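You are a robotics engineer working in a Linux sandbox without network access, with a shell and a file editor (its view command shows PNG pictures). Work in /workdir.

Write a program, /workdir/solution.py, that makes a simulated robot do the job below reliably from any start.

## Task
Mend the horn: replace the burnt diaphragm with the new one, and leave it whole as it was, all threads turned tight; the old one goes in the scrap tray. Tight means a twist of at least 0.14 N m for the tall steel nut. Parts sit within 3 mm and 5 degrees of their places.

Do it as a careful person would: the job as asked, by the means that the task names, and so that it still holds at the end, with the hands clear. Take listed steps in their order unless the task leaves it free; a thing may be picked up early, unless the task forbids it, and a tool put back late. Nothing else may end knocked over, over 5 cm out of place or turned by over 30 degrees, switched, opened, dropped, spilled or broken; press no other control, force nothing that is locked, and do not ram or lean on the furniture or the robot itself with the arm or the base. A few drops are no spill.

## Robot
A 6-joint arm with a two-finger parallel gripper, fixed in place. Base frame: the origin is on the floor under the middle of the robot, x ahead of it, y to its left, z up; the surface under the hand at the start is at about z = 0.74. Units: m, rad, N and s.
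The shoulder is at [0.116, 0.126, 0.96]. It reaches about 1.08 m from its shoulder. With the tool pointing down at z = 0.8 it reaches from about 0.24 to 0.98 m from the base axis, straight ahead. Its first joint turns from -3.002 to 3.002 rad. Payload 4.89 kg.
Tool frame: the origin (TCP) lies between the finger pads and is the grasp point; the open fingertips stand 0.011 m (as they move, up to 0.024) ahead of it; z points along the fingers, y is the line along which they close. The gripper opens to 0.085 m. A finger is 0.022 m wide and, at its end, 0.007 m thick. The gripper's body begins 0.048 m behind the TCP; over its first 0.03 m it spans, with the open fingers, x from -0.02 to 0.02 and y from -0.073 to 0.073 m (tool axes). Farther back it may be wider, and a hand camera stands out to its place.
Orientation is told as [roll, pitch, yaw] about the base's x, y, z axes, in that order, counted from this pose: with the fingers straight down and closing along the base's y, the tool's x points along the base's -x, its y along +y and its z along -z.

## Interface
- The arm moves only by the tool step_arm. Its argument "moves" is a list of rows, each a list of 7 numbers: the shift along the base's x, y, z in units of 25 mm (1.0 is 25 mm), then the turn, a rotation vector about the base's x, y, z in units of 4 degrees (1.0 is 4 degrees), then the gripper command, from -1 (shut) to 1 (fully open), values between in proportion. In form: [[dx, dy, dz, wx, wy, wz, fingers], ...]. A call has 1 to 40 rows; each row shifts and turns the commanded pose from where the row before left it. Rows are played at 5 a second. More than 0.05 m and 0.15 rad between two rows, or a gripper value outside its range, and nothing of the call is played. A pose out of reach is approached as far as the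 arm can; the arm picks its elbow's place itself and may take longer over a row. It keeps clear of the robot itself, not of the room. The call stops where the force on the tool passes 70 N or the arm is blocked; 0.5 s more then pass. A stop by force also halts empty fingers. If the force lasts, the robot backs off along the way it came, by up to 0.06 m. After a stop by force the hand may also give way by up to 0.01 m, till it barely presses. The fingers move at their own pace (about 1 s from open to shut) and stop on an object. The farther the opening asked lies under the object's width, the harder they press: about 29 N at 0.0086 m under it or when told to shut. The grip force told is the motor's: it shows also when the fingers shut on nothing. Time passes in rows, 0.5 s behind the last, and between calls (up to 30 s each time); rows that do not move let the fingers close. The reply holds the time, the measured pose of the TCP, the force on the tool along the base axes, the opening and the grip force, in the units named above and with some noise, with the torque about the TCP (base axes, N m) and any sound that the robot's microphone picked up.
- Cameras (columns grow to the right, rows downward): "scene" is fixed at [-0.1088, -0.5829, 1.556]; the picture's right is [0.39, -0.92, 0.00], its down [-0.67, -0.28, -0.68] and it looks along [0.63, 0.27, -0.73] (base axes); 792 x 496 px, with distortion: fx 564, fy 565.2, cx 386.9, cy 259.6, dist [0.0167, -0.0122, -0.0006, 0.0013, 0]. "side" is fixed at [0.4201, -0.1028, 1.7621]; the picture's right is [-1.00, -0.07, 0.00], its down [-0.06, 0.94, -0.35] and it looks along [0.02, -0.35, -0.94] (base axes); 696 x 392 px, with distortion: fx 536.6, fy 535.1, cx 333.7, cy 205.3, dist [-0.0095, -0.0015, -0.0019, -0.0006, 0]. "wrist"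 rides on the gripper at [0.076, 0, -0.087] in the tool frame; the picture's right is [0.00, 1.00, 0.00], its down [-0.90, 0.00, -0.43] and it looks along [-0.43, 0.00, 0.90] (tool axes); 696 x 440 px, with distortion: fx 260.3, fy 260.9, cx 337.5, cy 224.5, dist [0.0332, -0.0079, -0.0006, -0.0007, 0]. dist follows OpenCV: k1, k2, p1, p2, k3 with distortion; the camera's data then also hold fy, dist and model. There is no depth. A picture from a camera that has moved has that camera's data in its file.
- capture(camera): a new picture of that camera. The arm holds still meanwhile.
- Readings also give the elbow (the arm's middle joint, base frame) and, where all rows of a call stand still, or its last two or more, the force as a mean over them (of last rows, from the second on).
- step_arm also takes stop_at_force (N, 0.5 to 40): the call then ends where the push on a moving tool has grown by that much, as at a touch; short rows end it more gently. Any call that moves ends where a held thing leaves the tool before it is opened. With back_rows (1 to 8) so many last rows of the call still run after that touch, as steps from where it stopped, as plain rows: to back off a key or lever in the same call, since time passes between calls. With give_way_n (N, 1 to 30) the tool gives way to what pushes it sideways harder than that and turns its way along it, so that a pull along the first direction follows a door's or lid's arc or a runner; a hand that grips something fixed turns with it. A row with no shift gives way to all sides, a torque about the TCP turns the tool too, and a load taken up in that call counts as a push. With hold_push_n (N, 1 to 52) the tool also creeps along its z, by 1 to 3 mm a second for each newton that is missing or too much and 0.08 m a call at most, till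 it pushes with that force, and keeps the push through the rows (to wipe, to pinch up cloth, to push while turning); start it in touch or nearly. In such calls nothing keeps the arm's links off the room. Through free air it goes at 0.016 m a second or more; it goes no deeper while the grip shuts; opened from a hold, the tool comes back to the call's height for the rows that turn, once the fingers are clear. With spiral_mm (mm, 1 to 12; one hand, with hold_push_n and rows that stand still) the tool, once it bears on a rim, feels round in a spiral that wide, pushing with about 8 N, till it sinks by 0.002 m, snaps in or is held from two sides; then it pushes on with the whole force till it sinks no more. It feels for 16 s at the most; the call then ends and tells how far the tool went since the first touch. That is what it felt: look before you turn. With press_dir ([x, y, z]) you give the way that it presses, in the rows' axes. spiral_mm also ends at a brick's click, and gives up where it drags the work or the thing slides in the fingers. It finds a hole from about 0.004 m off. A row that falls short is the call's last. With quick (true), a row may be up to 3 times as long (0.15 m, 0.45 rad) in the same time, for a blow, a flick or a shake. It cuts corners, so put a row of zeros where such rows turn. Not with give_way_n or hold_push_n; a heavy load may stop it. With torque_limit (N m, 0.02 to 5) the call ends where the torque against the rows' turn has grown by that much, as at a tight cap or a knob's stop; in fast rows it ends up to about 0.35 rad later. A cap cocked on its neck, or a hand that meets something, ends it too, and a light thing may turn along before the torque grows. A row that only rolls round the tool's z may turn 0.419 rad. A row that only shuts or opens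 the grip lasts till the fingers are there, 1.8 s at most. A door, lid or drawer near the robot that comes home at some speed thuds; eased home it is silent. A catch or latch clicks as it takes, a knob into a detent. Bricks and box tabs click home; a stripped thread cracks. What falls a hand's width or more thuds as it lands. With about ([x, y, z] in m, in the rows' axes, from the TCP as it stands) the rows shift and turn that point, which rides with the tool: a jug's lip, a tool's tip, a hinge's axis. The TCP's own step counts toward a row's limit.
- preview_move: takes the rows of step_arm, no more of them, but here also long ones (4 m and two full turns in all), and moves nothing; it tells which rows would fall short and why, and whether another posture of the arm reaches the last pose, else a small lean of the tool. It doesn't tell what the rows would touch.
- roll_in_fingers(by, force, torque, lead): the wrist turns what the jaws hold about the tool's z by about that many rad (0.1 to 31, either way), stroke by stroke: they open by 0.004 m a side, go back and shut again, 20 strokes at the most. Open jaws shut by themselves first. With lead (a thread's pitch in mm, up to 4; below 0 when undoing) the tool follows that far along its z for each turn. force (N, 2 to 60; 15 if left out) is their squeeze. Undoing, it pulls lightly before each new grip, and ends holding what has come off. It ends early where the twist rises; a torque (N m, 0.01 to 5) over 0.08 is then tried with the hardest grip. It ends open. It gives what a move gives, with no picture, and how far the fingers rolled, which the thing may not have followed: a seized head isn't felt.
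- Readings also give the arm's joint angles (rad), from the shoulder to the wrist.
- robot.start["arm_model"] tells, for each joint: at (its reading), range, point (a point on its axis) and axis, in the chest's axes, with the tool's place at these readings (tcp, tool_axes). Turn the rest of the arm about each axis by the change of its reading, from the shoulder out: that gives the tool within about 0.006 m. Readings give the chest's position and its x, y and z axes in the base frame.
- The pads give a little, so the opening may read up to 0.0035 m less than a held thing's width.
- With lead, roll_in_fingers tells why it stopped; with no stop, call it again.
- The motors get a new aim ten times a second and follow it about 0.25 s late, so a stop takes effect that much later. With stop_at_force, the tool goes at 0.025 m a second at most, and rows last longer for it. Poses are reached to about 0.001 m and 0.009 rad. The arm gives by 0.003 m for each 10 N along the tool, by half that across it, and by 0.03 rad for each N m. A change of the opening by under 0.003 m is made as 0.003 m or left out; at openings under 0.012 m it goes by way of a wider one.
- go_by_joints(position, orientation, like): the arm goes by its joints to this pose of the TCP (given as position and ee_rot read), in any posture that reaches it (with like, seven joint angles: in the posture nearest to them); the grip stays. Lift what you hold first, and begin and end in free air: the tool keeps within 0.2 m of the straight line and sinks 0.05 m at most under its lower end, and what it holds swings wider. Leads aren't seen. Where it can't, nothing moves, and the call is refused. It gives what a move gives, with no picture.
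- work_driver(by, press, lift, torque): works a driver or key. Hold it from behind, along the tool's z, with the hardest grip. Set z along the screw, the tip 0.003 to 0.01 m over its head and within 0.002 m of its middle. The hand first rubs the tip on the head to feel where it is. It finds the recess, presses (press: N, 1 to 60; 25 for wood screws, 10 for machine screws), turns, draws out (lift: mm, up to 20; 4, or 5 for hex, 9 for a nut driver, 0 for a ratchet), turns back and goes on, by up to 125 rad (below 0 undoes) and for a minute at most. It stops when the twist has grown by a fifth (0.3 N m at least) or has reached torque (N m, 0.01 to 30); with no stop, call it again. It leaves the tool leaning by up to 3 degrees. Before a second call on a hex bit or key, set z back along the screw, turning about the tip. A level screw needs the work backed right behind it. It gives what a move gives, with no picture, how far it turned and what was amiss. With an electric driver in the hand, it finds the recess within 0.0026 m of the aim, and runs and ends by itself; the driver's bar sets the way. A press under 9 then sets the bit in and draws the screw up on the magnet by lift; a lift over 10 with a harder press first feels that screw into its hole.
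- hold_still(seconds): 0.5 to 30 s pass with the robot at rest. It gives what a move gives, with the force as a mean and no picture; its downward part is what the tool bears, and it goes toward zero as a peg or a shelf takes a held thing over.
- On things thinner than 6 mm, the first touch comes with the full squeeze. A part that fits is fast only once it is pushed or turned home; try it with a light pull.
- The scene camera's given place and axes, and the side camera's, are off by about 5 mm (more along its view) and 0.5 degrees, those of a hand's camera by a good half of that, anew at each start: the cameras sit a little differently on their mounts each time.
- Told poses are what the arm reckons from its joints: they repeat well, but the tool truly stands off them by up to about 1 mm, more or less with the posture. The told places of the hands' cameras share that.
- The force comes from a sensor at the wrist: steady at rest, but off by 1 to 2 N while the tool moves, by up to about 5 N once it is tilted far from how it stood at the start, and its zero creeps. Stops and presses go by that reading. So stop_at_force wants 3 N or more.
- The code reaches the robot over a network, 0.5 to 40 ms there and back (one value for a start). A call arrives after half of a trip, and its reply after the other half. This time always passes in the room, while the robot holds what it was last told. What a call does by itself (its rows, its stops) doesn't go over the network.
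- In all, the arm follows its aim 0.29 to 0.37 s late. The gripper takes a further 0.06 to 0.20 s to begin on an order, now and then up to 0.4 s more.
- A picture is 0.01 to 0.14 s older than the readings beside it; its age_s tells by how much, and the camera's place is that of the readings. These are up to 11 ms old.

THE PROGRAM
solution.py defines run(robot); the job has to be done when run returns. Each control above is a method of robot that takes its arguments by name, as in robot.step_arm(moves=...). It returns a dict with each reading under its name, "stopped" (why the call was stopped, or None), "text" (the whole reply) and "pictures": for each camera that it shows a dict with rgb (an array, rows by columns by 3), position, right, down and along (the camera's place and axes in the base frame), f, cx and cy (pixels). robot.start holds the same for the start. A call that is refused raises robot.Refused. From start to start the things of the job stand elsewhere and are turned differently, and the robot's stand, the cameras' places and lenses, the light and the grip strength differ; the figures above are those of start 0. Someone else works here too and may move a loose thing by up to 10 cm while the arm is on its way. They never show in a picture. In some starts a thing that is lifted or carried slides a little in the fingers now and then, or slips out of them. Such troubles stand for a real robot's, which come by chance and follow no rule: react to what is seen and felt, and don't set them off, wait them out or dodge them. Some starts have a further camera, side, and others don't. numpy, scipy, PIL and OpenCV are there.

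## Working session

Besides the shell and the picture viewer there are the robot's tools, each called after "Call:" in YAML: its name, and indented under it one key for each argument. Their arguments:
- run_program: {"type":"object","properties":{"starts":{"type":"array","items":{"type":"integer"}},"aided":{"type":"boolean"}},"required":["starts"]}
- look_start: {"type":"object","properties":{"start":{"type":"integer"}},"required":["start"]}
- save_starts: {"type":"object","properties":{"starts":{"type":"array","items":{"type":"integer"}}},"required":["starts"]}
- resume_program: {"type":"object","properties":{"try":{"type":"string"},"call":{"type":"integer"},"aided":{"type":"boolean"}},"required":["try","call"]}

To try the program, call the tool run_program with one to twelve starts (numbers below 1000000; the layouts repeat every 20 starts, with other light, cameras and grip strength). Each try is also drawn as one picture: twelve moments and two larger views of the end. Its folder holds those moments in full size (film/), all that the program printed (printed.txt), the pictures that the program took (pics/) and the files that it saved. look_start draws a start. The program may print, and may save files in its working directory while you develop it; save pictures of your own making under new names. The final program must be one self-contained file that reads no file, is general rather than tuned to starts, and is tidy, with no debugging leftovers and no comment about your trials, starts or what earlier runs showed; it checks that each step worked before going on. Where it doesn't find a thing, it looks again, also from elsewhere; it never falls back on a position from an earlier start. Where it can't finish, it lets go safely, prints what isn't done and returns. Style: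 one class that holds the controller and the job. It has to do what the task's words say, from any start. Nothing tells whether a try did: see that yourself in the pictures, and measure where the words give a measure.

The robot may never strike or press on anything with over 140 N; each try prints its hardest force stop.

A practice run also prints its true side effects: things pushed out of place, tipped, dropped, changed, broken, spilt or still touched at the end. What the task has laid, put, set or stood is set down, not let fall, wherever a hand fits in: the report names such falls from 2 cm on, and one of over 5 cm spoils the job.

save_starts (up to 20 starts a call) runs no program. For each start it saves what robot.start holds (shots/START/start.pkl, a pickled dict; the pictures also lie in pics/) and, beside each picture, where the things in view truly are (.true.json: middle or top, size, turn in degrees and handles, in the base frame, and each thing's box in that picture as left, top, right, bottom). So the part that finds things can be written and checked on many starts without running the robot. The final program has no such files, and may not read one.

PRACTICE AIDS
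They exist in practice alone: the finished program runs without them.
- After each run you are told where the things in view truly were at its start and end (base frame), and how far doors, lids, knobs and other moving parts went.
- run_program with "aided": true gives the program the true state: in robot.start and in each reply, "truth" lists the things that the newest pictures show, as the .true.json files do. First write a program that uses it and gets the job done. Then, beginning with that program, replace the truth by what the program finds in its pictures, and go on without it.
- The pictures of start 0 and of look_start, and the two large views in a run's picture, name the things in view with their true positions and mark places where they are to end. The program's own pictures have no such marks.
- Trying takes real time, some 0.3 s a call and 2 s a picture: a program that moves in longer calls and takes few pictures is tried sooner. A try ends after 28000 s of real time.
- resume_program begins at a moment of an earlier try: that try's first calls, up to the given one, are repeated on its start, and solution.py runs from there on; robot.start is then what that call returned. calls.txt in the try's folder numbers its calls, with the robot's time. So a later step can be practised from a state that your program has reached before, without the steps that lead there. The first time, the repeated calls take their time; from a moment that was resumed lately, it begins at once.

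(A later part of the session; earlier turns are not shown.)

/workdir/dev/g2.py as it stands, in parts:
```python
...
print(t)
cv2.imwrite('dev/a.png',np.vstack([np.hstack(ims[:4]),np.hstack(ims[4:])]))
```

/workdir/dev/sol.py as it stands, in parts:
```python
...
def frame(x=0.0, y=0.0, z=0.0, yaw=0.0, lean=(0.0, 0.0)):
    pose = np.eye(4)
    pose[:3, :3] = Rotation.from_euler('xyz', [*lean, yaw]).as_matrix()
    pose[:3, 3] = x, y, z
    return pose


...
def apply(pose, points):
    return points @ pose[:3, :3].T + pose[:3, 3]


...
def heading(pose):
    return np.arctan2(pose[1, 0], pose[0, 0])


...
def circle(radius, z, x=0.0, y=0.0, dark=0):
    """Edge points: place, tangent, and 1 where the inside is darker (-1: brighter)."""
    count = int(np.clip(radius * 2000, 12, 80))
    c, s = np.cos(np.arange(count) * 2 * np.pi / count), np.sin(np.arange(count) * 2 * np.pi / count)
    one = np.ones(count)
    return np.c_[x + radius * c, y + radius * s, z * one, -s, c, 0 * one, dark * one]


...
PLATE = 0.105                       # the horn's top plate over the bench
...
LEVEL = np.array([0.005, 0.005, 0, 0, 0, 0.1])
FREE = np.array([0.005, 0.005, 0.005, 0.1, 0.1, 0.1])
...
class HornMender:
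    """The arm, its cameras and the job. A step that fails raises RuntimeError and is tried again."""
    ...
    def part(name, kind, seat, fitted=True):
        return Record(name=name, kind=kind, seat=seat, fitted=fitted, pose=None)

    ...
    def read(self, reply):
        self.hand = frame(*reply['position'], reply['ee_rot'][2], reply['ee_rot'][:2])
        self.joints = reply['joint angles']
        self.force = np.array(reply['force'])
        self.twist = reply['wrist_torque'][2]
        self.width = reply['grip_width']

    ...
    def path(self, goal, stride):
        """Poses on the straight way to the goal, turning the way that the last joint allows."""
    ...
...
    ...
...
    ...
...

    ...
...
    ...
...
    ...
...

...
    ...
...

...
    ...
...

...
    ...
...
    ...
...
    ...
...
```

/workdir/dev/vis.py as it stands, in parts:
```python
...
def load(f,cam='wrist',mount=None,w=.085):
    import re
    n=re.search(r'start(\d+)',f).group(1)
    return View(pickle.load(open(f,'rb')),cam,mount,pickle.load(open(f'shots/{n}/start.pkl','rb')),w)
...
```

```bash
        """Rolls the hand about its own axis (above 0 undoes a nut). Returns the stop and the angle made."""
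        count = int(np.ceil(abs(angle) / rate))
        before = self.joints[-1]
        stopped = self.play([self.aim @ frame(z=share * climb, yaw=share * angle)
                             for share in np.arange(1, count + 1) / count], **options)
        return stopped, before - self.joints[-1]

    # ---------------------------------------------------------------- pictures

    def look(self, camera='wrist'):
        return self.view(self.robot.capture(camera=camera)['pictures'][camera], camera)

    def view(self, picture, camera):
        told = frame(*picture['position'])
        told[:3, :3] = Rotation.from_matrix(
            np.array([picture['right'], picture['down'], picture['along']]).T).as_matrix()
        rgb = picture['rgb'].astype(np.float32)
        logs = np.log(cv2.GaussianBlur(rgb, (0, 0), 0.8) + 6)
        red, blue = logs[..., 0] - logs[..., 1], logs[..., 2] - logs[..., 1]
        colours = {
            'blue': (blue > 0.17) & (blue - red > 0.3),
            'orange': (red > 0.38) & (blue < -0.45),
            'red': (red > 0.45) & (blue > -0.42),
            'green': (red < -0.25) & (blue < 0.1),
            'grey': (abs(red) < 0.16) & (abs(blue) < 0.2),
        }
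        return Record(rgb=rgb, logs=logs, red=red, blue=blue, colours=colours, told=told,
                      on_hand=camera == 'wrist', hand=self.hand, width=self.width,
                      focus=np.array([picture['f'], picture.get('fy', picture['f'])]),
                      middle=np.array([picture['cx'], picture['cy']]),
                      dist=picture.get('dist', [0] * 5))

    def camera(self, view):
        return view.told @ self.mount if view.on_hand else view.told

    def project(self, view, points):
        local = apply(inv(self.camera(view)), points)
        x, y = np.moveaxis(local[..., :2] / np.maximum(local[..., 2:], 1e-3), -1, 0)
        k1, k2, p1, p2, k3 = view.dist
        r2 = np.minimum(x * x + y * y, 3)
        radial = 1 + r2 * (k1 + r2 * (k2 + r2 * k3))
        bent = np.stack([x * radial + 2 * p1 * x * y + p2 * (r2 + 2 * x * x),
                         y * radial + p1 * (r2 + 2 * y * y) + 2 * p2 * x * y], -1)
        return bent * view.focus + view.middle

    @staticmethod
    def sample(image, pixels):
        """The image's values at the pixels; 0 outside it."""
        flat = np.clip(pixels, -9, 9999).astype(np.float32).reshape(-1, pixels.shape[-2], 2)
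        values = cv2.remap(image.astype(np.float32, copy=False), flat, None, cv2.INTER_LINEAR)
        return values.reshape(pixels.shape[:-1] + image.shape[2:])

    @staticmethod
    def grid(middle, reach, pitch):
        """Points on a level square around a point."""
        steps = np.arange(-round(reach / pitch), round(reach / pitch) + 1) * pitch
        x, y = np.meshgrid(steps, steps, indexing='ij')
        return np.stack([x, y, 0 * x], -1) + middle

    @staticmethod
    def behind(points, eye, solids, margin):
        """Which points the solids hide from the eye."""
        hidden = np.zeros(len(points), bool)
        ray = eye - points + 1e-12
        for x, y, radius, foot, top in solids:
            ends = (np.array([[foot - margin], [top + margin]]) - points[:, 2]) / ray[:, 2]
            near, far = np.maximum(ends.min(0), 0), np.minimum(ends.max(0), 1)
            out = points[:, :2] - (x, y)
            along = np.clip(-(out * ray[:, :2]).sum(1) / (ray[:, :2] ** 2).sum(1), near, far)
            hidden |= (far > near) & (norm(out + along[:, None] * ray[:, :2], axis=1) < radius + margin)
        return hidden

    def behind_hand(self, view, points):
        """Which points the gripper hides from its camera."""
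        local = apply(inv(view.hand), points)
        ray = apply(inv(view.hand), self.camera(view)[:3, 3]) - local + 1e-12
        tip = -np.interp(view.width, [0.02, 0.03, 0.056, 0.085], [0.024, 0.0234, 0.0196, 0.011])
        gap = view.width / 2
        boxes = [(0.022, -0.075, 0.075, 0.038, 0.1)]
        for x, near, far, foot, top in [(0.012, gap, gap + 0.008, tip - 0.001, 0.02),
                                        (0.016, gap + 0.003, gap + 0.022, tip + 0.015, 0.05),
                                        (0.022, gap - 0.002, 0.077, tip + 0.034, 0.06)]:
            boxes += [(x, near, far, foot, top), (x, -far, -near, foot, top)]
        hidden = np.zeros(len(points), bool)
        for x, left, right, foot, top in boxes:
            a, b = ((-x, left, foot) - local) / ray, ((x, right, top) - local) / ray
            hidden |= np.maximum(np.minimum(a, b).max(1), 0) < np.minimum(np.maximum(a, b).min(1), 1)
        return hidden

    def in_sight(self, view, points, others=()):
        """Which points are in the picture and hidden by neither the hand nor the other things."""
        pixels = self.project(view, points)
        seen = (pixels > 4).all(1) & (pixels < np.array(view.rgb.shape[1::-1]) - 5).all(1)
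        if view.on_hand:
            seen &= ~self.behind_hand(view, points)
        eye = self.camera(view)[:3, 3]
        for kind, pose in others:
            seen &= ~self.behind(apply(inv(pose), points), apply(inv(pose), eye), kind.solids, 0.0015)
        return seen

    def edges_in_sight(self, view, kind, pose, others=()):
        eye = apply(inv(pose), self.camera(view)[:3, 3])
        edges = kind.edges[~self.behind(kind.edges[:, :3], eye, kind.solids, -0.00015)]
        return edges[self.in_sight(view, apply(pose, edges[:, :3]), others)]

    def outline(self, view, points, tangents):
        """The pixels of edge points and the edges' normals there."""
        pixels = self.project(view, points)
        along = self.project(view, points + 1e-4 * tangents) - pixels
        along /= norm(along, axis=-1, keepdims=True) + 1e-9
        return pixels, along[..., ::-1] * (-1, 1)

    def edge_score(self, view, pixels, normals, dark):
        """0 to 1 for each point: how clearly the picture has an edge there that runs that way."""
        if not hasattr(view, 'slopes'):
            view.slopes = [cv2.Sobel(view.logs, -1, 1 - k, k) / 8 for k in (0, 1)]
        dx, dy = (self.sample(slope, pixels) for slope in view.slopes)
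        across = dx * normals[..., :1] + dy * normals[..., 1:]
        along = dx * normals[..., 1:] - dy * normals[..., :1]
        strength = np.maximum(norm(across, axis=-1) - 1.5 * norm(along, axis=-1), 0)
        strength *= dark * across.sum(-1) >= 0
        return strength / (strength + 0.03)

    def rate(self, view, kind, poses, edges):
        """For each pose, how well the kind's edges and its colours agree with the picture."""
        def place(points):
            return np.einsum('kij,nj->kni', poses[:, :3, :3], points[:, :3])
        origins = poses[:, None, :3, 3]
        pixels, normals = self.outline(view, place(edges) + origins, place(edges[:, 3:6]))
        shape = self.edge_score(view, pixels, normals, edges[:, 6]).mean(1)
        colour = np.ones(len(poses))
        for name, points in kind.paint.items():
            colour *= self.sample(view.colours[name], self.project(view, place(points) + origins)).mean(1)
        return shape, colour

    def best_of(self, view, kind, poses):
        poses = np.array(poses)
        edges = self.edges_in_sight(view, kind, poses[len(poses) // 2])
        if len(edges) < 10:
            return poses[len(poses) // 2]
        shape, colour = self.rate(view, kind, poses, edges)
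        return poses[np.argmax(shape * (0.5 + colour))]

    def nearest_edges(self, view, pixels, normals, dark, reach):
        """The picture's edges within reach along the normals, and their strengths."""
        steps = np.arange(-reach - 2, reach + 2.1, 0.5)
        lines = pixels[:, None] + steps[:, None] * normals[:, None]
        aside = (normals[:, ::-1] * (0.8, -0.8))[:, None]
        profile = np.mean([self.sample(view.rgb, lines + k * aside) for k in (-1, 0, 1)], 0)
        slope = 2 * gaussian_filter1d(profile, 1.3, axis=1, order=1)
        size = norm(slope, axis=2) * (dark[:, None] * slope.sum(2) >= 0)
        left, middle, right = size[:, :-2], size[:, 1:-1], size[:, 2:]
        peaks = middle * ((middle >= left) & (middle > right) & (abs(steps[1:-1]) <= reach))
        best = (np.arange(len(pixels)), (peaks * np.exp(-0.5 * (steps[1:-1] / reach) ** 2)).argmax(1))
        bend = np.minimum(left[best] - 2 * middle[best] + right[best], -1e-6)
        offset = steps[1:-1][best[1]] + np.clip(0.25 * (left[best] - right[best]) / bend, -0.5, 0.5)
        return pixels + offset[:, None] * normals, peaks[best]

    def fit(self, views, kind, guess, spread, others=(), reaches=(4, 2.5, 1.5, 1.5), axes=np.eye(3),
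            calibrate=False):
        """Draws the kind's edges onto the pictures' edges; with calibrate, by the camera's mount too.

        Returns the pose, how well its edges and colours agree, and the share of them in sight.
        """
        spread = np.r_[spread, MOUNT * calibrate]
        free = np.flatnonzero(spread)
        change, mount = np.zeros(12), self.mount

        def placed(change):
            self.mount = mount @ nudged(np.eye(4), change[6:], np.eye(3))
            return nudged(guess, change[:6], axes)

        def misses(change):
            pose = placed(change)
            return np.concatenate([((self.project(view, apply(pose, points)) - found) * normals).sum(1)
                                   for view, points, found, normals, _ in matches])

        for reach in reaches:
            pose, matches = placed(change), []
            for view in views:
                edges = self.edges_in_sight(view, kind, pose, others)
                if len(edges):
                    pixels, normals = self.outline(view, apply(pose, edges[:, :3]), edges[:, 3:6] @ pose[:3, :3].T)
                    found, strength = self.nearest_edges(view, pixels, normals, edges[:, 6], reach)
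                    matches.append((view, edges[:, :3], found, normals, strength))
            if not matches:
                return Record(pose=pose, shape=0.0, colour=0.0, seen=0.0)
            strength = np.concatenate([match[4] for match in matches])
            miss = misses(change)
            slopes = np.array([misses(change + 1e-5 * np.eye(12)[k]) - miss for k in free]).T / 1e-5
            step, prior = np.zeros(len(free)), spread[free] ** -2
            for _ in range(5):
                weight = 4 * strength ** 2 / (strength ** 2 + 25) / (1 + (4 * (miss + slopes @ step) / reach) ** 2)
                step = -np.linalg.solve(slopes.T @ (slopes * weight[:, None]) + np.diag(prior),
                                        slopes.T @ (weight * miss) + prior * change[free])
            change[free] += step
        return self.judge(views, kind, placed(change), others)

    def judge(self, views, kind, pose, others):
        shapes, colours = [], []
        for view in views:
            edges = self.edges_in_sight(view, kind, pose, others)
            if len(edges):
                pixels, normals = self.outline(view, apply(pose, edges[:, :3]), edges[:, 3:6] @ pose[:3, :3].T)
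                shapes.extend(self.edge_score(view, pixels, normals, edges[:, 6]))
            for name, points in kind.paint.items():
                points = apply(pose, points[:, :3])
                points = points[self.in_sight(view, points, others)]
                if len(points):
                    colours.extend(self.sample(view.colours[name], self.project(view, points)))
        return Record(pose=pose, shape=np.mean(shapes or 0.0), colour=np.mean(colours or 1.0),
                      seen=len(shapes) / len(views) / len(kind.edges))

    @staticmethod
    def good(found):
        return found.shape > 0.36 and found.colour > 0.5 and found.seen > 0.12

    def blobs(self, view, colour, middle, reach, pitch):
        """Patches of a colour on the level of the middle: their area, centre and least box."""
        points = self.grid(middle, reach, pitch)
        mask = (self.sample(view.colours[colour], self.project(view, points)) > 0.5).astype(np.uint8)
        mask = cv2.morphologyEx(mask, cv2.MORPH_CLOSE, np.ones((3, 3)))
        patches = []
        for contour in cv2.findContours(mask, cv2.RETR_EXTERNAL, cv2.CHAIN_APPROX_SIMPLE)[0]:
            (column, row), sides, _ = cv2.minAreaRect(contour)
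            patches.append(Record(area=cv2.contourArea(contour) * pitch ** 2, sides=np.sort(sides) * pitch,
                                  centre=points[0, 0] + pitch * np.array([row, column, 0])))
        return patches

    # ---------------------------------------------------------------- finding the horn

    def over(self, point, height, back=0.0, yaw=None):
        """The hand's pose over a point; back moves it so that the camera comes over the point."""
        pose = frame(point[0], point[1], height)
        yaw = self.easy_yaw(pose) if yaw is None else yaw
        return pose @ frame(yaw=yaw) @ frame(x=back)

    def others(self, *left_out):
        """The things that may hide something: kind and pose."""
        things = [(part.kind, part.pose) for part in self.parts
                  if part.pose is not None and not any(part is other for other in left_out)]
        return things + [(HORN, self.horn)] * (self.horn is not None and not any(o is HORN for o in left_out))

    def set_horn(self, pose):
        self.horn = pose
        for part in self.parts:
            if part.fitted:
                part.pose = pose @ part.seat

    def horn_shape(self):
        """The horn as one rigid thing with its nuts and cover, so far as they are on it."""
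        edges, solids, paint = [HORN.edges], list(HORN.solids), {}
        if self.cover.fitted:
            edges = [HORN.edges[HORN.edges[:, 2] < 0]]
            paint = COVER.paint
        elif not (self.held and self.held.kind is COVER):
            paint = {'red': circle(0.003, 0, x=-0.036)}
        for part in (self.cover, *self.nuts):
            if part.fitted:
                edges.append(part.kind.edges + np.r_[part.seat[:3, 3], np.zeros(4)])
                x, y, z = part.seat[:3, 3]
                solids += [(x, y, radius, z + foot, z + top) for _, _, radius, foot, top in part.kind.solids]
        return Record(edges=np.vstack(edges), solids=solids, paint=paint)

    def fit_horn(self, views, guess, spread=LEVEL, **options):
        loose = [(part.kind, guess @ part.seat if part.fitted else part.pose) for part in self.parts
                 if not (part.fitted and part.kind in (NUT, COVER)) and (part.fitted or part.pose is not None)]
        loose = [] if self.cover.fitted and not self.held else loose
        return self.fit(views, self.horn_shape(), guess, spread, loose, **options)

    def blue_spots(self, views):
        """Places that look like the blue cover, the likeliest first."""
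        spots = []
        for view in views:
            for patch in self.blobs(view, 'blue', np.array([0.5, 0, self.bench + PLATE + 0.015]), 0.9, 0.003):
                size = abs(np.log(patch.area / 0.0075 + 1e-6))
                if size < 1.2 and patch.sides[0] > 0.4 * patch.sides[1] and 0.3 < norm(patch.centre[:2]) < 1:
                    spots.append((size, patch.centre))
        votes = [size - sum(norm(spot - other) < 0.05 for _, other in spots) for size, spot in spots]
        return [spots[k][1] for k in np.argsort(votes)]

    def lookouts(self):
        """Pictures of the room: those of the start, then new ones from all around."""
        yield [self.view(picture, name) for name, picture in self.robot.start['pictures'].items()]
        for bearing in (0, 0.6, 1.2, -0.6, -1.2):
            self.travel(self.over((0.52 * np.cos(bearing), 0.52 * np.sin(bearing)), self.bench + 0.42))
            yield [self.look(), self.look('scene')]

    def closed_horn_at(self, spot):
        self.travel(self.over(spot, self.bench + 0.31))
        view = self.look()
        for near in sorted(self.blue_spots([view]), key=lambda near: norm(near - spot))[:1]:
            level = frame(*near[:2], self.bench + PLATE)
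            guess = self.best_of(view, self.horn_shape(), [
                frame(x, y) @ level @ frame(yaw=yaw) for x in np.linspace(-0.009, 0.009, 7)
                for y in np.linspace(-0.009, 0.009, 7) for yaw in np.arange(0, 2 * np.pi, 0.06)])
            found = self.fit_horn([view], guess, FREE * (1, 1, 1, 0, 0, 1), reaches=(6, 4, 2.5, 1.5))
            if self.good(found):
                return found.pose
        return None

    def survey(self):
        """Finds the horn, and corrects the hand camera's mount by views from all around it."""
        self.fingers(0.085)
        for views in self.lookouts():
            poses = (self.closed_horn_at(spot) for spot in self.blue_spots(views)[:4])
            horn = next((pose for pose in poses if pose is not None), None)
            if horn is not None:
                break
        else:
            raise RuntimeError('the horn is nowhere to be seen')
        self.move(self.over(horn[:3, 3], self.bench + 0.31))
        high = self.views_around()
        horn = self.fit_horn(high, horn, FREE * (1, 1, 1, 0, 0, 1), reaches=(6, 4, 2.5, 1.5)).pose

        self.fingers(0.012)
        self.move(frame(*horn[:2, 3], horn[2, 3] + 0.085, heading(self.aim)))
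        if not self.lower(0.04):
            raise RuntimeError("the fingertips did not meet the cover's knob")
        plate = self.hand[2, 3] - 0.024 - 0.038
        self.rise(0.012)
        if abs(plate - horn[2, 3]) > 0.012:
            raise RuntimeError("the fingertips met something else than the cover's knob")
        horn[2, 3] = plate
        self.fingers(0.085)
        self.mount = np.eye(4)
        found = self.fit_horn(high + self.views_around(), horn, reaches=(8, 6, 4, 3, 2, 1.5, 1.5), calibrate=True)
        if not self.good(found):
            raise RuntimeError('the views of the horn disagree')
        self.bench = plate - PLATE
        self.set_horn(found.pose)
        self.draw_floor_plan(high)

    def views_around(self):
        views = []
        for roll in (0, 2.1, -2.1)[::1 if abs(self.joints[-1]) < 1 else -1]:
            self.spin(self.joints[-1] - roll + 1e-3)
            self.play([self.aim] * 2)
            views.append(self.look())
        return views

    def check_horn(self):
        """Measures the horn anew from where the hand is; looks for it if it has been moved."""
        found = self.fit_horn([self.look()], self.horn)
        if self.good(found) and apart(found.pose, self.horn) < 0.003:
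            self.set_horn(found.pose)
            return
        self.refind_horn()
        raise RuntimeError('the horn was not where it had been')

    def refind_horn(self):
        for side in (0, 0.1, -0.1):
            self.travel(self.over(self.horn[:2, 3] + (0, side), self.bench + 0.3, 0.06))
            view, shape = self.look(), self.horn_shape()
            top = Record(edges=circle(0.052, 0), solids=[], paint={})
            for spot in self.peaks(view, top, self.horn, 0.14)[:3]:
                guess = self.best_of(view, shape, [spot @ frame(yaw=yaw) for yaw in np.arange(-3.14, 3.14, 0.02)])
                found = self.fit_horn([view], guess, reaches=(6, 4, 2.5, 1.5))
                if self.good(found):
                    self.set_horn(found.pose)
                    return
        raise RuntimeError('the horn is nowhere to be seen')

    # ---------------------------------------------------------------- the bench

    def bare(self, view, points):
        """Which points show bare wood, going by the colour that most of the bench has."""
        pixels = self.project(view, points)
        red, blue = self.sample(view.red, pixels), self.sample(view.blue, pixels)
        return (abs(red - self.wood[0]) < 0.07) & (abs(blue - self.wood[1] + 0.04) < 0.13)

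    def draw_floor_plan(self, views):
        """Maps the bare bench around the horn."""
        around = apply(self.horn, circle(0.14, -PLATE)[:, :3])
        self.wood = [np.median([self.sample(getattr(view, name), self.project(view, around)) for view in views])
                     for name in ('red', 'blue')]
        points = self.grid(np.r_[self.horn[:2, 3], self.bench], 0.45, 0.005).reshape(-1, 3)
        free = np.zeros(len(points), bool)
        for view in views:
            free |= self.in_sight(view, points) & self.bare(view, points[:, None])[:, 0]
        self.floor_plan = Record(points=points, free=free)

    def free_spot(self, part):
        """The place on the bare bench nearest the horn that leaves the hand room around the part."""
        points, side = self.floor_plan.points, round(len(self.floor_plan.points) ** 0.5)
        mask = cv2.medianBlur(self.floor_plan.free.reshape(side, side).astype(np.uint8), 3)
        room = cv2.distanceTransform(np.pad(mask, 1), cv2.DIST_L2, 5)[1:-1, 1:-1].ravel() * 0.005
        from_horn = norm(points[:, :2] - self.horn[:2, 3], axis=1)
        reach = norm(points[:, :2], axis=1)
        fits = (room > part.kind.radius + 0.025) & (from_horn > 0.17) & (reach > 0.36) & (reach < 0.88)
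        for other in self.parts:
            if other is not part and not other.fitted and other.pose is not None:
                gap = 0.035 if other.kind is part.kind is NUT else 0.05
                fits &= norm(points[:, :2] - other.pose[:2, 3], axis=1) > other.kind.radius + part.kind.radius + gap
        if not fits.any():
            raise RuntimeError(f'there is no room on the bench for {part.name}')
        cost = from_horn - 3 * np.minimum(room, 0.09) + 0.3 * reach
        return points[fits][np.argmin(cost[fits])]

    def find_tray(self):
        """The middle of the red tray's floor."""
        middle = self.horn[:3, 3] if self.tray is None else self.tray
        for point in self.places_around(middle, 0.25):
            self.travel(self.over(point, self.bench + (0.31 if self.tray is None else 0.22), 0.07))
            level = np.r_[point[:2], self.bench + 0.014]
            for patch in self.blobs(self.look(), 'red', level, 0.5, 0.002):
                if patch.area > 0.008 and abs(patch.sides - (0.11, 0.135)).max() < 0.025:
                    known = self.tray is not None and norm(patch.centre[:2] - point[:2]) < 0.05
                    self.tray = np.r_[patch.centre[:2], self.bench + TRAY_FLOOR]
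                    return self.tray if known else self.find_tray()
        raise RuntimeError('the scrap tray is nowhere to be seen')

    def places_around(self, middle, reach):
        """The middle, then places to either side of it and nearer the robot, to look from."""
        out = middle[:2] / norm(middle[:2])
        aside = np.array([-out[1], out[0]])
        places = [middle[:2] + reach * way for way in (0 * out, -aside - out / 3, aside - out / 3, -0.8 * out)]
        return [place * np.clip(norm(place), 0.36, 0.8) / norm(place) for place in places]

    # ---------------------------------------------------------------- finding parts

    def peaks(self, view, kind, around, reach):
        """Poses on the level of another at which the kind's round edges show best, the best first."""
        eye = self.camera(view)[:3, 3]
        pitch = max(0.001, 1.3 * (eye[2] - around[2, 3]) / view.focus[0], reach / 85)
        points = self.grid(around[:3, 3], reach, pitch)
        poses = np.tile(frame(yaw=heading(around)), (points.size // 3, 1, 1))
        poses[:, :3, 3] = points.reshape(-1, 3)
        edges = kind.edges[~self.behind(kind.edges[:, :3], np.array([0, 0, 9.0]), kind.solids, -0.00015)]
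        centred = abs((edges[:, :2] * edges[:, 3:5]).sum(1)) < 1e-6
        edges = edges[centred & (edges[:, 2] >= np.median(edges[:, 2]) - 0.001)]
        plain = Record(paint=kind.paint if getattr(kind, 'turns', 0) != 1 else {})
        shape, colour = self.rate(view, plain, poses, edges[::len(edges) // 48 + 1])
        score = (shape * (0.5 + colour)).reshape(points.shape[:2])
        best = np.flatnonzero(score == maximum_filter(score, 9))
        return list(poses[best[np.argsort(-score.ravel()[best])[:12]]])

    def measure(self, views, part, guess, spread=LEVEL, **options):
        """The part's pose near the guess, or None."""
        if not part.kind.turns:
            spread = spread * (1, 1, 1, 1, 1, 0)
        others = [thing for thing in self.others(part) if not (part.fitted and thing[0] is HORN)]
        others = [(kind, pose) for kind, pose in others
                  if apart(pose, guess) > kind.solids[0][2] or pose[2, 3] > guess[2, 3] + 0.002]
        found = self.fit(views, part.kind, guess, spread, others, **options)
        return found.pose if self.good(found) else None

    def levels(self, part):
        """The heights at which the part may be lying."""
        levels = [0, CARTON] if part is not self.spare else [CARTON, 0]
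        return [self.bench + level + part.kind.sole for level in levels]

    def spot_part(self, view, part, around, reach):
        """The part's pose in a picture of a wide patch, or None."""
        for level in self.levels(part):
            found = []
            for guess in self.peaks(view, part.kind, frame(*around[:2], level), reach)[:6]:
                if part.kind.turns:
                    yaws = np.arange(-np.pi, np.pi, 0.04) / part.kind.turns
                    guess = self.best_of(view, part.kind, [guess @ frame(yaw=yaw) for yaw in yaws])
                pose = self.measure([view], part, guess, reaches=(2.5, 1.5, 1.5))
                taken = [other.pose for other in self.parts
                         if other is not part and other.kind is part.kind and other.pose is not None]
                if pose is not None and all(apart(pose, other) > 1.8 * part.kind.radius for other in taken):
                    found.append(pose)
            if found:
                return found[0]
        return None

    def search(self, part):
        """Looks for a part that is not where it was thought to be, from several places."""
        first = part.pose is None
        middle = (self.horn if first else part.pose)[:3, 3]
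        self.fingers(0.085)
        for height, reach in ((0.2, 0.16), (0.26, 0.28))[first:]:
            for point in self.places_around(middle, reach * 0.7):
                self.travel(self.over(point, self.bench + height, 0.05))
                pose = self.spot_part(self.look(), part, point, reach)
                if pose is not None:
                    part.pose = pose
                    return
        raise RuntimeError(f'{part.name} is nowhere to be seen')

    # ---------------------------------------------------------------- handling parts

    def clearance(self, hand, part):
        """The least gap between the open hand at that pose and the other things."""
        gap = part.kind.opening / 2
        balls = np.array([(-0.076, 0, 0.087, 0.03)] + [
            (0, side * y, z, radius) for side in (-1, 1)
            for y, z, radius in ((gap + 0.002, -0.012, 0.011), (gap + 0.008, 0.012, 0.015), (0.052, 0.052, 0.026))])
        things = [(other.kind.solids, other.pose) for other in self.parts
                  if other is not part and other.pose is not None and not (other.fitted and part.fitted)]
        gaps = [1.0]
        for solids, pose in things + [(HORN_BULK, self.horn)] * (not part.fitted):
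            x, y, z = apply(inv(pose) @ hand, balls[:, :3]).T
            for cx, cy, radius, foot, top in solids:
                out = np.maximum(np.hypot(x - cx, y - cy) - radius, 0)
                gaps.append((np.hypot(out, z - np.clip(z, foot, top)) - balls[:, 3]).min())
        return min(gaps)

    def grasp_pose(self, part, pose):
        """The hand's pose for the part at that pose: clear of other things, and easy for the wrist."""
        if part.kind is DIAPHRAGM or (part.fitted and part.kind is not NUT):
            yaws = [0, np.pi]
        else:
            yaws = np.arange(0, 2 * np.pi, np.pi / (1.5 if part.kind is COVER else 12))
        hands = [pose @ frame(z=part.kind.grasp, yaw=yaw) for yaw in yaws]

        def cost(hand):
            roll = abs(self.roll(hand))
            return roll + 9 * (roll > ROLL) - 300 * min(self.clearance(hand, part), 0.012)
        return min(hands, key=cost)

    def approach(self, part):
        """Brings the open fingers around the part, going by a last close look."""
        if part.pose is None:
            self.search(part)
        for _ in range(4):
            self.travel(frame(z=0.03) @ self.grasp_pose(part, part.pose))
            self.fingers(max(part.kind.opening, 0.06))
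            pose = self.measure([self.look()], part, part.pose, reaches=(8, 5, 2.5, 1.5, 1.5))
            if pose is None and part.fitted:
                self.refind_horn()
            elif pose is None:
                self.search(part)
            else:
                moved, part.pose = apart(pose, part.pose), pose
                if moved < 0.004:
                    break
        else:
            raise RuntimeError(f'{part.name} could not be made out from close by')
        goal = self.grasp_pose(part, part.pose)
        self.opening = part.kind.opening
        self.settle(frame(z=0.02) @ goal, 0.02)
        if self.lower(self.hand[2, 3] - goal[2, 3], 4, 0.004):
            self.rise(0.03)
            raise RuntimeError(f'the fingers met something on their way to {part.name}')

    def close_on(self, part):
        self.fingers(part.kind.squeeze)
        if abs(self.width - part.kind.width) > 0.005:
            self.fingers(part.kind.opening)
            self.rise(0.03)
            raise RuntimeError(f'the fingers did not close on {part.name}')

    def take_up(self, part):
        """Lifts the part that the fingers have closed on."""
        self.in_hand = inv(self.hand) @ part.pose
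        self.in_hand[1, 3] = 0
        self.held, part.fitted = part, False
        self.rise(0.02, 0.005)
        self.inspect()

    def pick(self, part):
        if self.held is not part:
            self.approach(part)
            self.close_on(part)
            self.take_up(part)

    def inspect(self):
        """Measures how the held part lies in the fingers."""
        part, view = self.held, self.look()
        kind = part.kind
        if kind is RING:
            squash = np.r_[1, min(self.width / 0.056, 1), 1]
            kind = Record(edges=kind.edges * np.r_[squash, squash, 1], solids=[(0, 0, 0.024, 0, 0.01)],
                          paint={name: points[:, :3] * squash for name, points in kind.paint.items()})
        spread = HELD * (1, 1, 1, 1, 1, part.kind.turns > 0)
        found = self.fit([view], kind, self.hand @ self.in_hand, spread, axes=self.hand[:3, :3])
        if not self.good(found):
            raise RuntimeError(f'{part.name} is not in the fingers as it should be')
        part.pose = found.pose
        self.in_hand = inv(self.hand) @ found.pose

    def hand_for(self, pose):
        """The hand's pose that brings the held part to that pose."""
        return pose @ inv(self.in_hand)

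    def let_go(self):
        part, self.held = self.held, None
        self.fingers(part.kind.opening)
        self.rise(0.03)

    def set_down(self, point):
        """Stands the held part on the level surface at the point, and sees that it stays there."""
        part = self.held
        yaw = self.easy_yaw(frame(*point)) + heading(self.in_hand)
        pose = frame(*point[:2], point[2] + part.kind.sole, yaw)
        self.travel(frame(z=0.012) @ self.hand_for(pose))
        self.inspect()
        self.move(frame(z=0.004) @ self.hand_for(pose))
        if not self.lower(0.012):
            raise RuntimeError(f'{part.name} met nothing to stand on')
        pose[:2, 3] = part.pose[:2, 3]
        self.let_go()
        part.pose = pose
        self.fingers(max(part.kind.opening, 0.06))
        found = self.measure([self.look()], part, pose)
        if found is None:
            raise RuntimeError(f'{part.name} does not stand where it was set down')
        part.pose = found

    def park(self):
        """Sets the held part down on a spot of the bench that is seen to be bare."""
        part = self.held
        for _ in range(6):
            spot = self.free_spot(part)
            self.travel(self.over(spot, self.bench + PLATE + 0.1, 0.04))
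            view, points = self.look(), self.floor_plan.points
            near = np.flatnonzero(norm(points - spot, axis=1) < 0.12)
            near = near[self.in_sight(view, points[near], self.others())]
            self.floor_plan.free[near] = self.bare(view, points[near][:, None])[:, 0]
            under = norm(points - spot, axis=1) < part.kind.radius + 0.02
            if self.floor_plan.free[under].mean() > 0.97:
                return self.set_down(spot)
        raise RuntimeError(f'there is no room on the bench for {part.name}')

    def bring_to_seat(self, part):
        """Carries the held part over its seat, measuring the horn and the part on the way."""
        yaws = [0] if part.kind.turns else [heading(self.in_hand) + self.easy_yaw(self.horn) - heading(self.horn)]
        seat = part.seat @ frame(yaw=yaws[0])
        hand = self.hand_for(self.horn @ seat)
        self.travel(self.over(self.horn[:3, 3], self.bench + PLATE + 0.1, 0.04, heading(hand)))
        self.check_horn()
        self.move(frame(z=self.bench + PLATE + 0.1 - hand[2, 3]) @ self.hand_for(self.horn @ seat))
        self.move(frame(z=part.kind.catch + 0.012) @ self.hand_for(self.horn @ seat), 0.02)
        self.inspect()
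        return self.horn @ seat

    def feel_in(self, part, seat, enough):
        """Lowers the held part onto its pins or studs, trying around, till it is that near its seat."""
        around = [(0, 0)] + [(radius * np.cos(a), radius * np.sin(a)) for radius, count in ((0.0007, 6), (0.0014, 10))
                             for a in np.arange(count) * 2 * np.pi / count]
        for x, y in around:
            self.settle(self.hand_for(frame(x, y, part.kind.catch + 0.002) @ seat), part.kind.grasp)
            self.lower(part.kind.catch + 0.004, 5)
            if part.pose[2, 3] - seat[2, 3] < enough:
                return
            self.rise(seat[2, 3] + part.kind.catch + 0.003 - part.pose[2, 3])
            self.inspect()
        raise RuntimeError(f'{part.name} does not go into its place')

    # ---------------------------------------------------------------- threads

    def on_thread(self):
        """Tells by a light pull whether the gripped nut is on its thread. If not, it stays lifted."""
        aim, height = self.aim, self.hand[2, 3]
        self.rise(0.003, 0.0015)
        if self.hand[2, 3] - height > 0.002:
            return False
        self.move(aim)
        return True

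    def regrip(self, roll):
        """Lets go of a nut on its thread, turns the last joint to that angle and grips again."""
        self.fingers(0.026)
        self.spin(self.joints[-1] - roll + 1e-3)
        self.fingers(0)

    def unscrew(self, nut):
        self.approach(nut)
        self.close_on(nut)
        for stroke in range(12):
            self.regrip(ROLL)
            climb = PITCH * ROLL / np.pi
            stopped, _ = self.spin(2 * ROLL, climb=climb)
            if stopped:
                raise RuntimeError(stopped)
            nut.pose = self.hand @ frame(z=-NUT.grasp)
            if stroke > 1 and not self.on_thread():
                nut.pose = self.hand @ frame(z=-NUT.grasp)
                return self.take_up(nut)
        raise RuntimeError(f'{nut.name} does not come off')

    def run_down(self, nut):
        """Turns the gripped nut down its thread till the twist rises."""
        lowest = (self.horn @ nut.seat)[2, 3] + NUT.grasp
        for stroke in range(10):
            drop = np.clip(self.aim[2, 3] - lowest, 0, PITCH * ROLL / np.pi)
            stopped, _ = self.spin(self.joints[-1] - ROLL, 0.3, -drop, torque_limit=0.08)
            if stopped:
                return
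            self.regrip(-ROLL)
        raise RuntimeError(f'{nut.name} does not draw tight')

    def tighten(self, nut):
        """Turns the seated nut on in small steps till it takes the full twist."""
        for _ in range(3):
            self.fingers(0.026)
            self.spin(self.joints[-1] + 1.0)
            self.play([self.aim] * 2)
            unloaded = self.twist
            self.fingers(0)
            for _ in range(30):
                self.spin(-0.06, 0.03)
                if self.twist - unloaded >= TIGHT:
                    self.fingers(NUT.opening)
                    return self.rise(0.03)
        raise RuntimeError(f'{nut.name} does not draw tight')

    # ---------------------------------------------------------------- the job

    def take_off(self, part):
        if part.fitted and part.kind is NUT:
            self.unscrew(part)
        else:
            self.pick(part)
        self.park()

    def scrap(self):
        self.pick(self.burnt)
        self.set_down(self.find_tray())

    def put_on(self, part):
        self.pick(part)
        seat = self.bring_to_seat(part)
        self.feel_in(part, seat, {id(COVER): 0.008, id(RING): 0.004}.get(id(part.kind), 0.001))
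        self.let_go()
        part.fitted = True
        self.fingers(0.085)
        found = self.measure([self.look()], part, self.horn @ part.seat, FREE / 3)
        part.pose = self.horn @ part.seat
        if found is None:
            raise RuntimeError(f'{part.name} is not seen in its place')

    def screw_on(self, nut):
        self.pick(nut)
        start = frame(z=0.005) @ self.bring_to_seat(nut)
        start = start @ frame(yaw=self.roll(self.hand_for(start)) + ROLL)
        self.feel_in(nut, start, 0.0015)
        self.move(frame(z=-0.0007) @ self.aim)
        self.spin(self.joints[-1] - ROLL, 0.3, -PITCH * ROLL / np.pi)
        if not self.on_thread():
            raise RuntimeError(f'{nut.name} has not caught its thread')
        self.held, nut.fitted = None, True
        nut.pose = self.horn @ nut.seat
        self.regrip(-ROLL)
        self.run_down(nut)
        self.tighten(nut)

    def check_tight(self, nut):
        self.approach(nut)
        self.tighten(nut)

    def attempt(self, step):
        """Runs a step till it works. Returns None, or what stood in its way last."""
        for _ in range(6):
            try:
                step()
                return None
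            except (RuntimeError, self.robot.Refused) as trouble:
                reason = str(trouble)
                print('Trying again:', reason)
        return reason

    def run(self):
        steps = [('finding the horn', self.survey), ('finding the new diaphragm', partial(self.search, self.spare))]
        steps += [(f'taking off {part.name}', partial(self.take_off, part))
                  for part in (*self.nuts, self.cover, self.ring)]
        steps += [('scrapping the burnt diaphragm', self.scrap)]
        steps += [(f'putting on {part.name}', partial(self.put_on, part))
                  for part in (self.spare, self.ring, self.cover)]
        steps += [(f'screwing on {nut.name}', partial(self.screw_on, nut)) for nut in self.nuts]
        steps += [(f'checking {nut.name}', partial(self.check_tight, nut)) for nut in self.nuts]
        for number, (_, step) in enumerate(steps):
            reason = self.attempt(step)
            if reason:
                print(f'Stopped: {reason}. Not done:', ', '.join(name for name, _ in steps[number:]))
                if self.held:
                    self.attempt(self.park)
                break
        else:
            print('The horn is mended.')
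        self.attempt(lambda: self.rise(max(self.bench + 0.31 - self.aim[2, 3], 0), 0.025))


def run(robot):
    HornMender(robot).run()
E
cat > dev/dbg.py <<'E'


# ------------------------------------------------------------------ DEV ONLY
import pickle, inspect as _insp, traceback
np.set_printoptions(linewidth=200, suppress=True, precision=2)
_LOG = open('log.txt', 'w')
def log(*a): print(*a, file=_LOG); _LOG.flush()
def _stack(n=2, m=7): return '<'.join(f.function for f in _insp.stack()[n:m] if f.function not in ('attempt', 'run', '<module>', 'wrapper'))
_NAMES = {id(NUT): 'steel nut', id(COVER): 'cover', id(RING): 'foam', id(DIAPHRAGM): 'diaphragm'}
class Proxy:
    def __init__(s, r): s.r = r; s.start = r.start; s.Refused = r.Refused; s.n = 0; s.t = 0; s.truth = r.start.get('truth', [])
    def step_arm(s, **k):
        o = s.r.step_arm(**k); s.n += 1; s.t = o['time_s']
        extra = [l for l in o['text'].split('\n') if l.split(':')[0] not in ('time_s','position','ee_rot','force','wrist_torque','grip_width','grip_force','elbow','chest position','chest axes','joint angles','mean force',"joints allow a turn about the tool's z of")]
        log(s.n, s.t, _stack(3, 7), len(k['moves']), 'p', o['position'], 'r', o['ee_rot'], 'q', o['joint angles'][-1], 'F', o['force'], 'Tz', o['wrist_torque'][2], 'w', o['grip_width'], o['grip_force'], *(['!!', extra] if extra else []))
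        return o
    def capture(s, camera):
        o = s.r.capture(camera=camera); s.n += 1; s.truth = o.get('truth', [])
        log(s.n, s.t, 'CAPTURE', _stack(3, 7), '; '.join('%s %s y%s t%s' % (t['name'].split()[0] + t['name'].split()[-1][:3], t['centre'], t.get('yaw'), t.get('tilt')) for t in s.truth if 'centre' in t and 'leaflet' not in t['name'])[:600])
        return o
class Dev(HornMender):
    def view(s, picture, camera):
        v = super().view(picture, camera); v.n = s.robot.n; v.truth = s.robot.truth
        return v
    def fit(s, views, kind, guess, spread, others=(), **k):
        m0 = s.mount
        f = super().fit(views, kind, guess, spread, others, **k)
        name = _NAMES.get(id(kind)) or ('foam' if len(kind.edges) == len(RING.edges) else 'horn body')
        up = {'steel nut': .0165, 'cover': .019, 'foam': .005, 'diaphragm': .006, 'horn body': -.046}[name]
        c = apply(f.pose, np.array([0, 0, up])); T = [t for t in views[-1].truth if name in t['name'] and 'centre' in t]
        err = ''
        if T:
            t = min(T, key=lambda t: norm(c - t['centre'])); err = 'ERR %s yaw %.1f tilt %s' % ((c - t['centre']) * 1000, np.degrees(wrap(heading(f.pose) - np.radians(t['yaw'] + 90))), t['tilt'])
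        d = inv(guess) @ f.pose
        log('   FIT', name, _stack(2, 5), 'GOOD' if s.good(f) else 'BAD', 'shape %.2f col %.2f seen %.2f' % (f.shape, f.colour, f.seen), 'd', d[:3, 3] * 1000, np.degrees(Rotation.from_matrix(d[:3, :3]).as_rotvec()), 'tilt %.1f' % np.degrees(tilt(f.pose)), err)
        s.fits.append(dict(n=[v.n for v in views], views=[(v.hand, v.width) for v in views], truth=views[-1].truth, name=name, kind=kind, guess=guess, spread=spread, others=list(others), k=k, mount=m0, mount1=s.mount, found=f, stack=_stack(2, 6)))
        return f
    def attempt(s, step):
        log('=====', getattr(step, 'func', step).__name__, [a.name for a in getattr(step, 'args', [])])
        def logged():
            try: step()
            except Exception as e:
                log('TROUBLE', repr(e)); raise
        r = super().attempt(logged)
        s.states.append((s.robot.n, {k: v for k, v in pickle.loads(pickle.dumps({k: v for k, v in vars(s).items() if k not in ('robot', 'fits', 'states')})).items()}))
        return r
def run(robot):
    d = Dev(Proxy(robot)); d.fits = []; d.states = []
    try: d.run()
    except Exception: traceback.print_exc(); log(traceback.format_exc())
    pickle.dump((d.fits, d.states), open('fits.pkl', 'wb'))
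E
cat > dev/mk.sh <<'E'
#!/bin/sh
cd /workdir; cat dev/sol.py dev/dbg.py > solution.py
E
chmod +x dev/mk.sh; dev/mk.sh; python -c "import ast;ast.parse(open('solution.py').read())"; cat runs/010_start9/pics/003_wrist.json
```

```text
{"position": [0.5103, 0.2427, 1.1365], "right": [-0.2298, 0.9732, -0.0015], "down": [0.8798, 0.2084, 0.427], "along": [0.416, 0.0969, -0.9042], "f": 260.3, "cx": 337.5, "cy": 224.5, "fy": 260.9, "dist": [0.0332, -0.0079, -0.0006, -0.0007, 0], "model": "radial", "age_s": 0.1}
```

```bash
cd /workdir; cat > dev/off.py <<'E'
import sys,pickle,json,glob,time,re; sys.path.insert(0,'dev')
from sol import *
import sol
np.set_printoptions(linewidth=200,suppress=True,precision=2)
class Fake:
    Refused=KeyError
    def __init__(s,n): s.start=pickle.load(open(f'shots/{n%20}/start.pkl','rb'))
def mender(n):
    m=HornMender(Fake(n)); v=m.view(m.robot.start['pictures']['wrist'],'wrist'); m.cam=inv(m.hand)@v.told; return m
def vload(m,f,w=.085):
    o=pickle.load(open(f,'rb')); v=m.view(o['pictures']['wrist'],'wrist'); v.hand=v.told@inv(m.cam); v.width=w; v.truth=o.get('truth'); return v
def overlay(m,v,kind,pose,others=(),size=480):
    e=m.edges_in_sight(v,kind,pose,others); al=m.project(v,apply(pose,kind.edges[:,:3])); uv=m.project(v,apply(pose,e[:,:3]))
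    c=(al.min(0)+al.max(0))/2; h=(al.max(0)-al.min(0)).max()/2*1.25+6; k=size/2/h
    M=np.array([[k,0,size/2-k*c[0]],[0,k,size/2-k*c[1]]]); im=cv2.warpAffine((v.rgb[...,::-1]/255)**.65*255,M,(size,size),flags=cv2.INTER_CUBIC).clip(0,255).astype(np.uint8)
    for a in uv: cv2.circle(im,tuple(int(z*16) for z in M@np.r_[a,1]),20,(0,255,0),-1,16,4)
    return im
def sheet(ims,f='dev/a.png',cols=4):
    ims=list(ims)
    while len(ims)%cols: ims.append(ims[0]*0)
    cv2.imwrite(f,np.vstack([np.hstack(ims[i:i+cols]) for i in range(0,len(ims),cols)]))
E
cat > dev/t1.py <<'E'
from off import *
for s in range(20):
    m=mender(s); T={}
    for f in glob.glob(f'shots/{s}/pics/*.true.json'):
        j=json.load(open(f)); j=j if isinstance(j,list) else j.get('things',j)
        for t in j:
            if 'centre' in t: T[t['name']]=t
    H=np.array((T.get('blue rear cover') or T.get('horn body') or {'centre':[0,0]})['centre'][:2])
    t=time.time(); sp=m.blue_spots(next(m.lookouts())); print(s,H,[round(norm(p[:2]-H),3) for p in sp],round(time.time()-t,1))
E
cd /workdir; PYTHONPATH=dev python dev/t1.py
cat > dev/t2.py <<'E'
from off import *
ims=[]
for s in (0,1,2,10,12,15,19,9):
    m=mender(s); V=[vload(m,f'runs/010_start{s}/v{k}.pkl') for k in range(6)]
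    m.travel=lambda g:None; m.look=lambda:V[0]
    t=[t for t in V[0].truth if 'cover' in t['name']][0]; t0=time.time()
    h=m.closed_horn_at(np.array(t['centre'])); print(s,(h[:3,3]-t['centre'])*1000+[0,0,19],np.degrees(heading(h))-90-t['yaw'],round(time.time()-t0,1),end=' ')
    h=m.fit_horn(V[:3],h,FREE*(1,1,1,0,0,1),reaches=(6,4,2.5,1.5)).pose; print(h[2,3]*1000-845,end=' ')
    h[2,3]=eval(open(f'runs/010_start{s}/printed.txt').read().split(']')[0]+']')[2]-.062
    f=m.fit_horn(V,h,reaches=(8,6,4,3,2,1.5,1.5),calibrate=True); print((f.pose[:3,3]-t['centre'])*1000,m.mount[:3,3]*1000,f.shape,f.colour,f.seen)
    m.bench=h[2,3]-PLATE; m.set_horn(f.pose); m.draw_floor_plan(V[:3]); n=181
    im=np.zeros((n,n,3),np.uint8); im[m.floor_plan.free.reshape(n,n)]=200
    d0=vload(m,f'runs/010_start{s}/d0.pkl'); t0=time.time(); m.spare.pose=m.spot_part(V[0],m.spare,h[:3,3],.28); tt=[t for t in d0.truth if t['name']=='new diaphragm'][0]
    print('   spare',None if m.spare.pose is None else ((m.spare.pose[:3,3]-tt['centre'])*1000,np.degrees(heading(m.spare.pose))-90-tt['yaw']),round(time.time()-t0,1), [(round(p.area,4),p.sides*1000) for p in m.blobs(V[0],'red',np.r_[h[:2,3],.754],.5,.002) if p.area>.002])
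    im=cv2.resize(im,None,fx=2.5,fy=2.5,interpolation=0)
    for p in (*m.nuts,m.cover,m.ring):
        q=m.free_spot(p); p.pose=frame(*q); p.fitted=False; u=(q-m.floor_plan.points[0])/.005*2.5; cv2.circle(im,(int(u[1]),int(u[0])),int(p.kind.radius*500),(0,0,255),2)
    ims.append(im[::-1,::-1].copy())
sheet(ims)
E
PYTHONPATH=dev python dev/t2.py
```

```text
Traceback (most recent call last):
  File "/workdir/dev/t1.py", line 1, in <module>
    from off import *
  File "/workdir/dev/off.py", line 2, in <module>
    from sol import *
  File "/workdir/dev/sol.py", line 11, in <module>
    import cv2
ModuleNotFoundError: No module named 'cv2'
Traceback (most recent call last):
  File "/workdir/dev/t2.py", line 1, in <module>
    from off import *
  File "/workdir/dev/off.py", line 2, in <module>
    from sol import *
  File "/workdir/dev/sol.py", line 11, in <module>
    import cv2
ModuleNotFoundError: No module named 'cv2'
```

```bash
cd /workdir; python dev/t1.py; python dev/t2.py
```

```text
0 [ 0.6 -0.3] [np.float64(0.018), np.float64(0.004), np.float64(0.001), np.float64(0.244)] 0.1
1 [0.58 0.31] [np.float64(0.015), np.float64(0.008), np.float64(0.347), np.float64(0.434)] 0.1
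2 [ 0.74 -0.23] [np.float64(0.009), np.float64(0.01), np.float64(0.046)] 0.1
3 [0.58 0.26] [np.float64(0.01), np.float64(0.018)] 0.1
4 [0.58 0.31] [np.float64(0.022), np.float64(0.006), np.float64(0.013)] 0.1
5 [ 0.7  -0.19] [np.float64(0.006), np.float64(0.005), np.float64(0.247)] 0.1
6 [0.58 0.21] [np.float64(0.016), np.float64(0.007), np.float64(0.005), np.float64(0.321), np.float64(0.269)] 0.1
7 [0.58 0.21] [np.float64(0.005), np.float64(0.03), np.float64(0.005)] 0.1
8 [0.58 0.21] [np.float64(0.009), np.float64(0.009)] 0.1
9 [0.58 0.26] [np.float64(0.024), np.float64(0.005), np.float64(0.009)] 0.1
10 [ 0.67 -0.3 ] [np.float64(0.013), np.float64(0.002), np.float64(0.012), np.float64(0.435), np.float64(0.235), np.float64(0.271), np.float64(0.971), np.float64(0.507), np.float64(0.986), np.float64(0.713), np.float64(0.271), np.float64(0.866)] 0.1
11 [0.53 0.41] [np.float64(0.006), np.float64(0.01), np.float64(0.013), np.float64(0.331), np.float64(0.364), np.float64(0.332), np.float64(0.391)] 0.1
12 [ 0.67 -0.3 ] [np.float64(0.021), np.float64(0.011), np.float64(0.007)] 0.1
13 [0.58 0.26] [np.float64(0.01), np.float64(0.007), np.float64(0.013)] 0.1
14 [ 0.67 -0.3 ] [np.float64(0.005), np.float64(0.008), np.float64(0.01)] 0.1
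15 [0.53 0.26] [np.float64(0.005), np.float64(0.011), np.float64(0.006), np.float64(0.529), np.float64(0.343), np.float64(0.539)] 0.1
16 [ 0.6 -0.3] [np.float64(0.026), np.float64(0.011), np.float64(0.032), np.float64(0.42)] 0.1
17 [0.53 0.21] [np.float64(0.008), np.float64(0.004), np.float64(0.011), np.float64(0.233), np.float64(0.849), np.float64(0.344), np.float64(0.912), np.float64(0.343), np.float64(0.856), np.float64(0.787)] 0.1
18 [ 0.77 -0.19] [np.float64(0.006), np.float64(0.006), np.float64(0.007), np.float64(0.977), np.float64(0.459), np.float64(0.257)] 0.1
19 [ 0.81 -0.23] [np.float64(0.015), np.float64(0.006), np.float64(0.553), np.float64(0.318), np.float64(0.712), np.float64(0.401)] 0.1Traceback (most recent call last):
  File "/workdir/dev/t2.py", line 7, in <module>
    h=m.closed_horn_at(np.array(t['centre'])); print(s,(h[:3,3]-t['centre'])*1000+[0,0,19],np.degrees(heading(h))-90-t['yaw'],round(time.time()-t0,1),end=' ')
  File "/workdir/dev/sol.py", line 553, in closed_horn_at
    found = self.fit_horn([view], guess, FREE * (1, 1, 1, 0, 0, 1), reaches=(6, 4, 2.5, 1.5))
  File "/workdir/dev/sol.py", line 523, in fit_horn
    if not (part.fitted and part.kind in (NUT, COVER)) and (part.fitted or part.pose is not None)]
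                            ^^^^^^^^^^^^^^^^^^^^^^^^^
ValueError: operands could not be broadcast together with shapes (44,7) (212,7) 
```

```bash
cd /workdir; python - <<'E'
s=open('dev/sol.py').read()
old=s[s.index("    def fit_horn("):s.index("    def blue_spots(")]
new='''    def fit_horn(self, views, guess, spread=LEVEL, **options):
        loose = [(part.kind, part.pose) for part in self.parts if not part.fitted and part.pose is not None]
        inner = [(part.kind, guess @ part.seat) for part in (self.ring, self.burnt, self.spare)
                 if part.fitted and not self.cover.fitted]
        return self.fit(views, self.horn_shape(), guess, spread, loose + inner, **options)

'''
s=s.replace(old,new); open('dev/sol.py','w').write(s)
E
python dev/t2.py
```

```text
0 [-2.45  0.24  7.14] -0.048295611453511356 1.5 -0.15584749419610944 [  0.13  -0.68 -19.1 ] [-0.19 -1.97  6.99] 0.7907598597323526 0.9250823 0.7238636363636364
   spare None 1.3 [(0.0103, array([ 92.13, 141.32]))]
1 [ 1.11 -1.    5.14] 0.012383824350266082 1.4 6.51395817552725 [  0.35  -0.09 -19.1 ] [ 1.34 -2.58  4.66] 0.7989151506236053 0.9543122 0.731439393939394
   spare None 1.5 [(0.0141, array([107.52, 142.37]))]
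2 [-2.14  3.67  2.14] 0.037049639401288914 1.3 1.9533481696240642 [  0.47  -0.67 -19.1 ] [-2.4   2.09  3.19] 0.777222371268016 1.0 0.7318181818181818
   spare (array([290.16, -83.86,  -6.1 ]), np.float64(59.13533343421235)) 0.7 [(0.0021, array([ 34.58, 111.89]))]
10 [-0.06 -5.26 -0.32] -0.1255077936749558 1.2 -0.7356918522485785 [  0.88  -0.32 -18.2 ] [ 3.06 -1.98 -0.84] 0.7485331749048153 0.93937653 0.7287878787878789
   spare None 1.3 [(0.0146, array([106.07, 142.84]))]
12 [-0.67  0.9   2.46] -0.25393810143484075 1.4 -2.7379873502262626 [  1.01  -0.47 -18.2 ] [ 0.18 -0.68  1.4 ] 0.7595364954925115 0.9042394 0.7272727272727273
   spare None 1.3 [(0.0147, array([110.43, 141.49]))]
15 [-5.99  0.36  6.36] -0.2764550226184497 1.6 7.395095788039839 [ -0.3    0.67 -18.5 ] [-1.76  1.47  7.61] 0.7733411993713248 0.8974322 0.7303030303030302
   spare None 1.4 [(0.0144, array([110.05, 138.91]))]
19 [-0.43  0.75 -1.88] -0.16215005358753842 1.3 -4.311205537678461 [  0.12  -0.1  -18.5 ] [-0.49  0.31 -2.89] 0.7971822578921604 1.0 0.7356060606060606
   spare None 1.4 [(0.0147, array([108.89, 142.84]))]
9 [ 0.91  3.45 -2.46] 0.10784802255032844 1.1 2.2460485617287986 [  0.17  -0.1  -18.9 ] [-0.56 -0.32 -1.72] 0.7456227066886169 0.92394304 0.7299242424242425
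   spare (array([273.12, 104.21,  -5.9 ]), np.float64(51.42842453188818)) 0.6 [(0.0057, array([ 64.77, 157.15]))]
```

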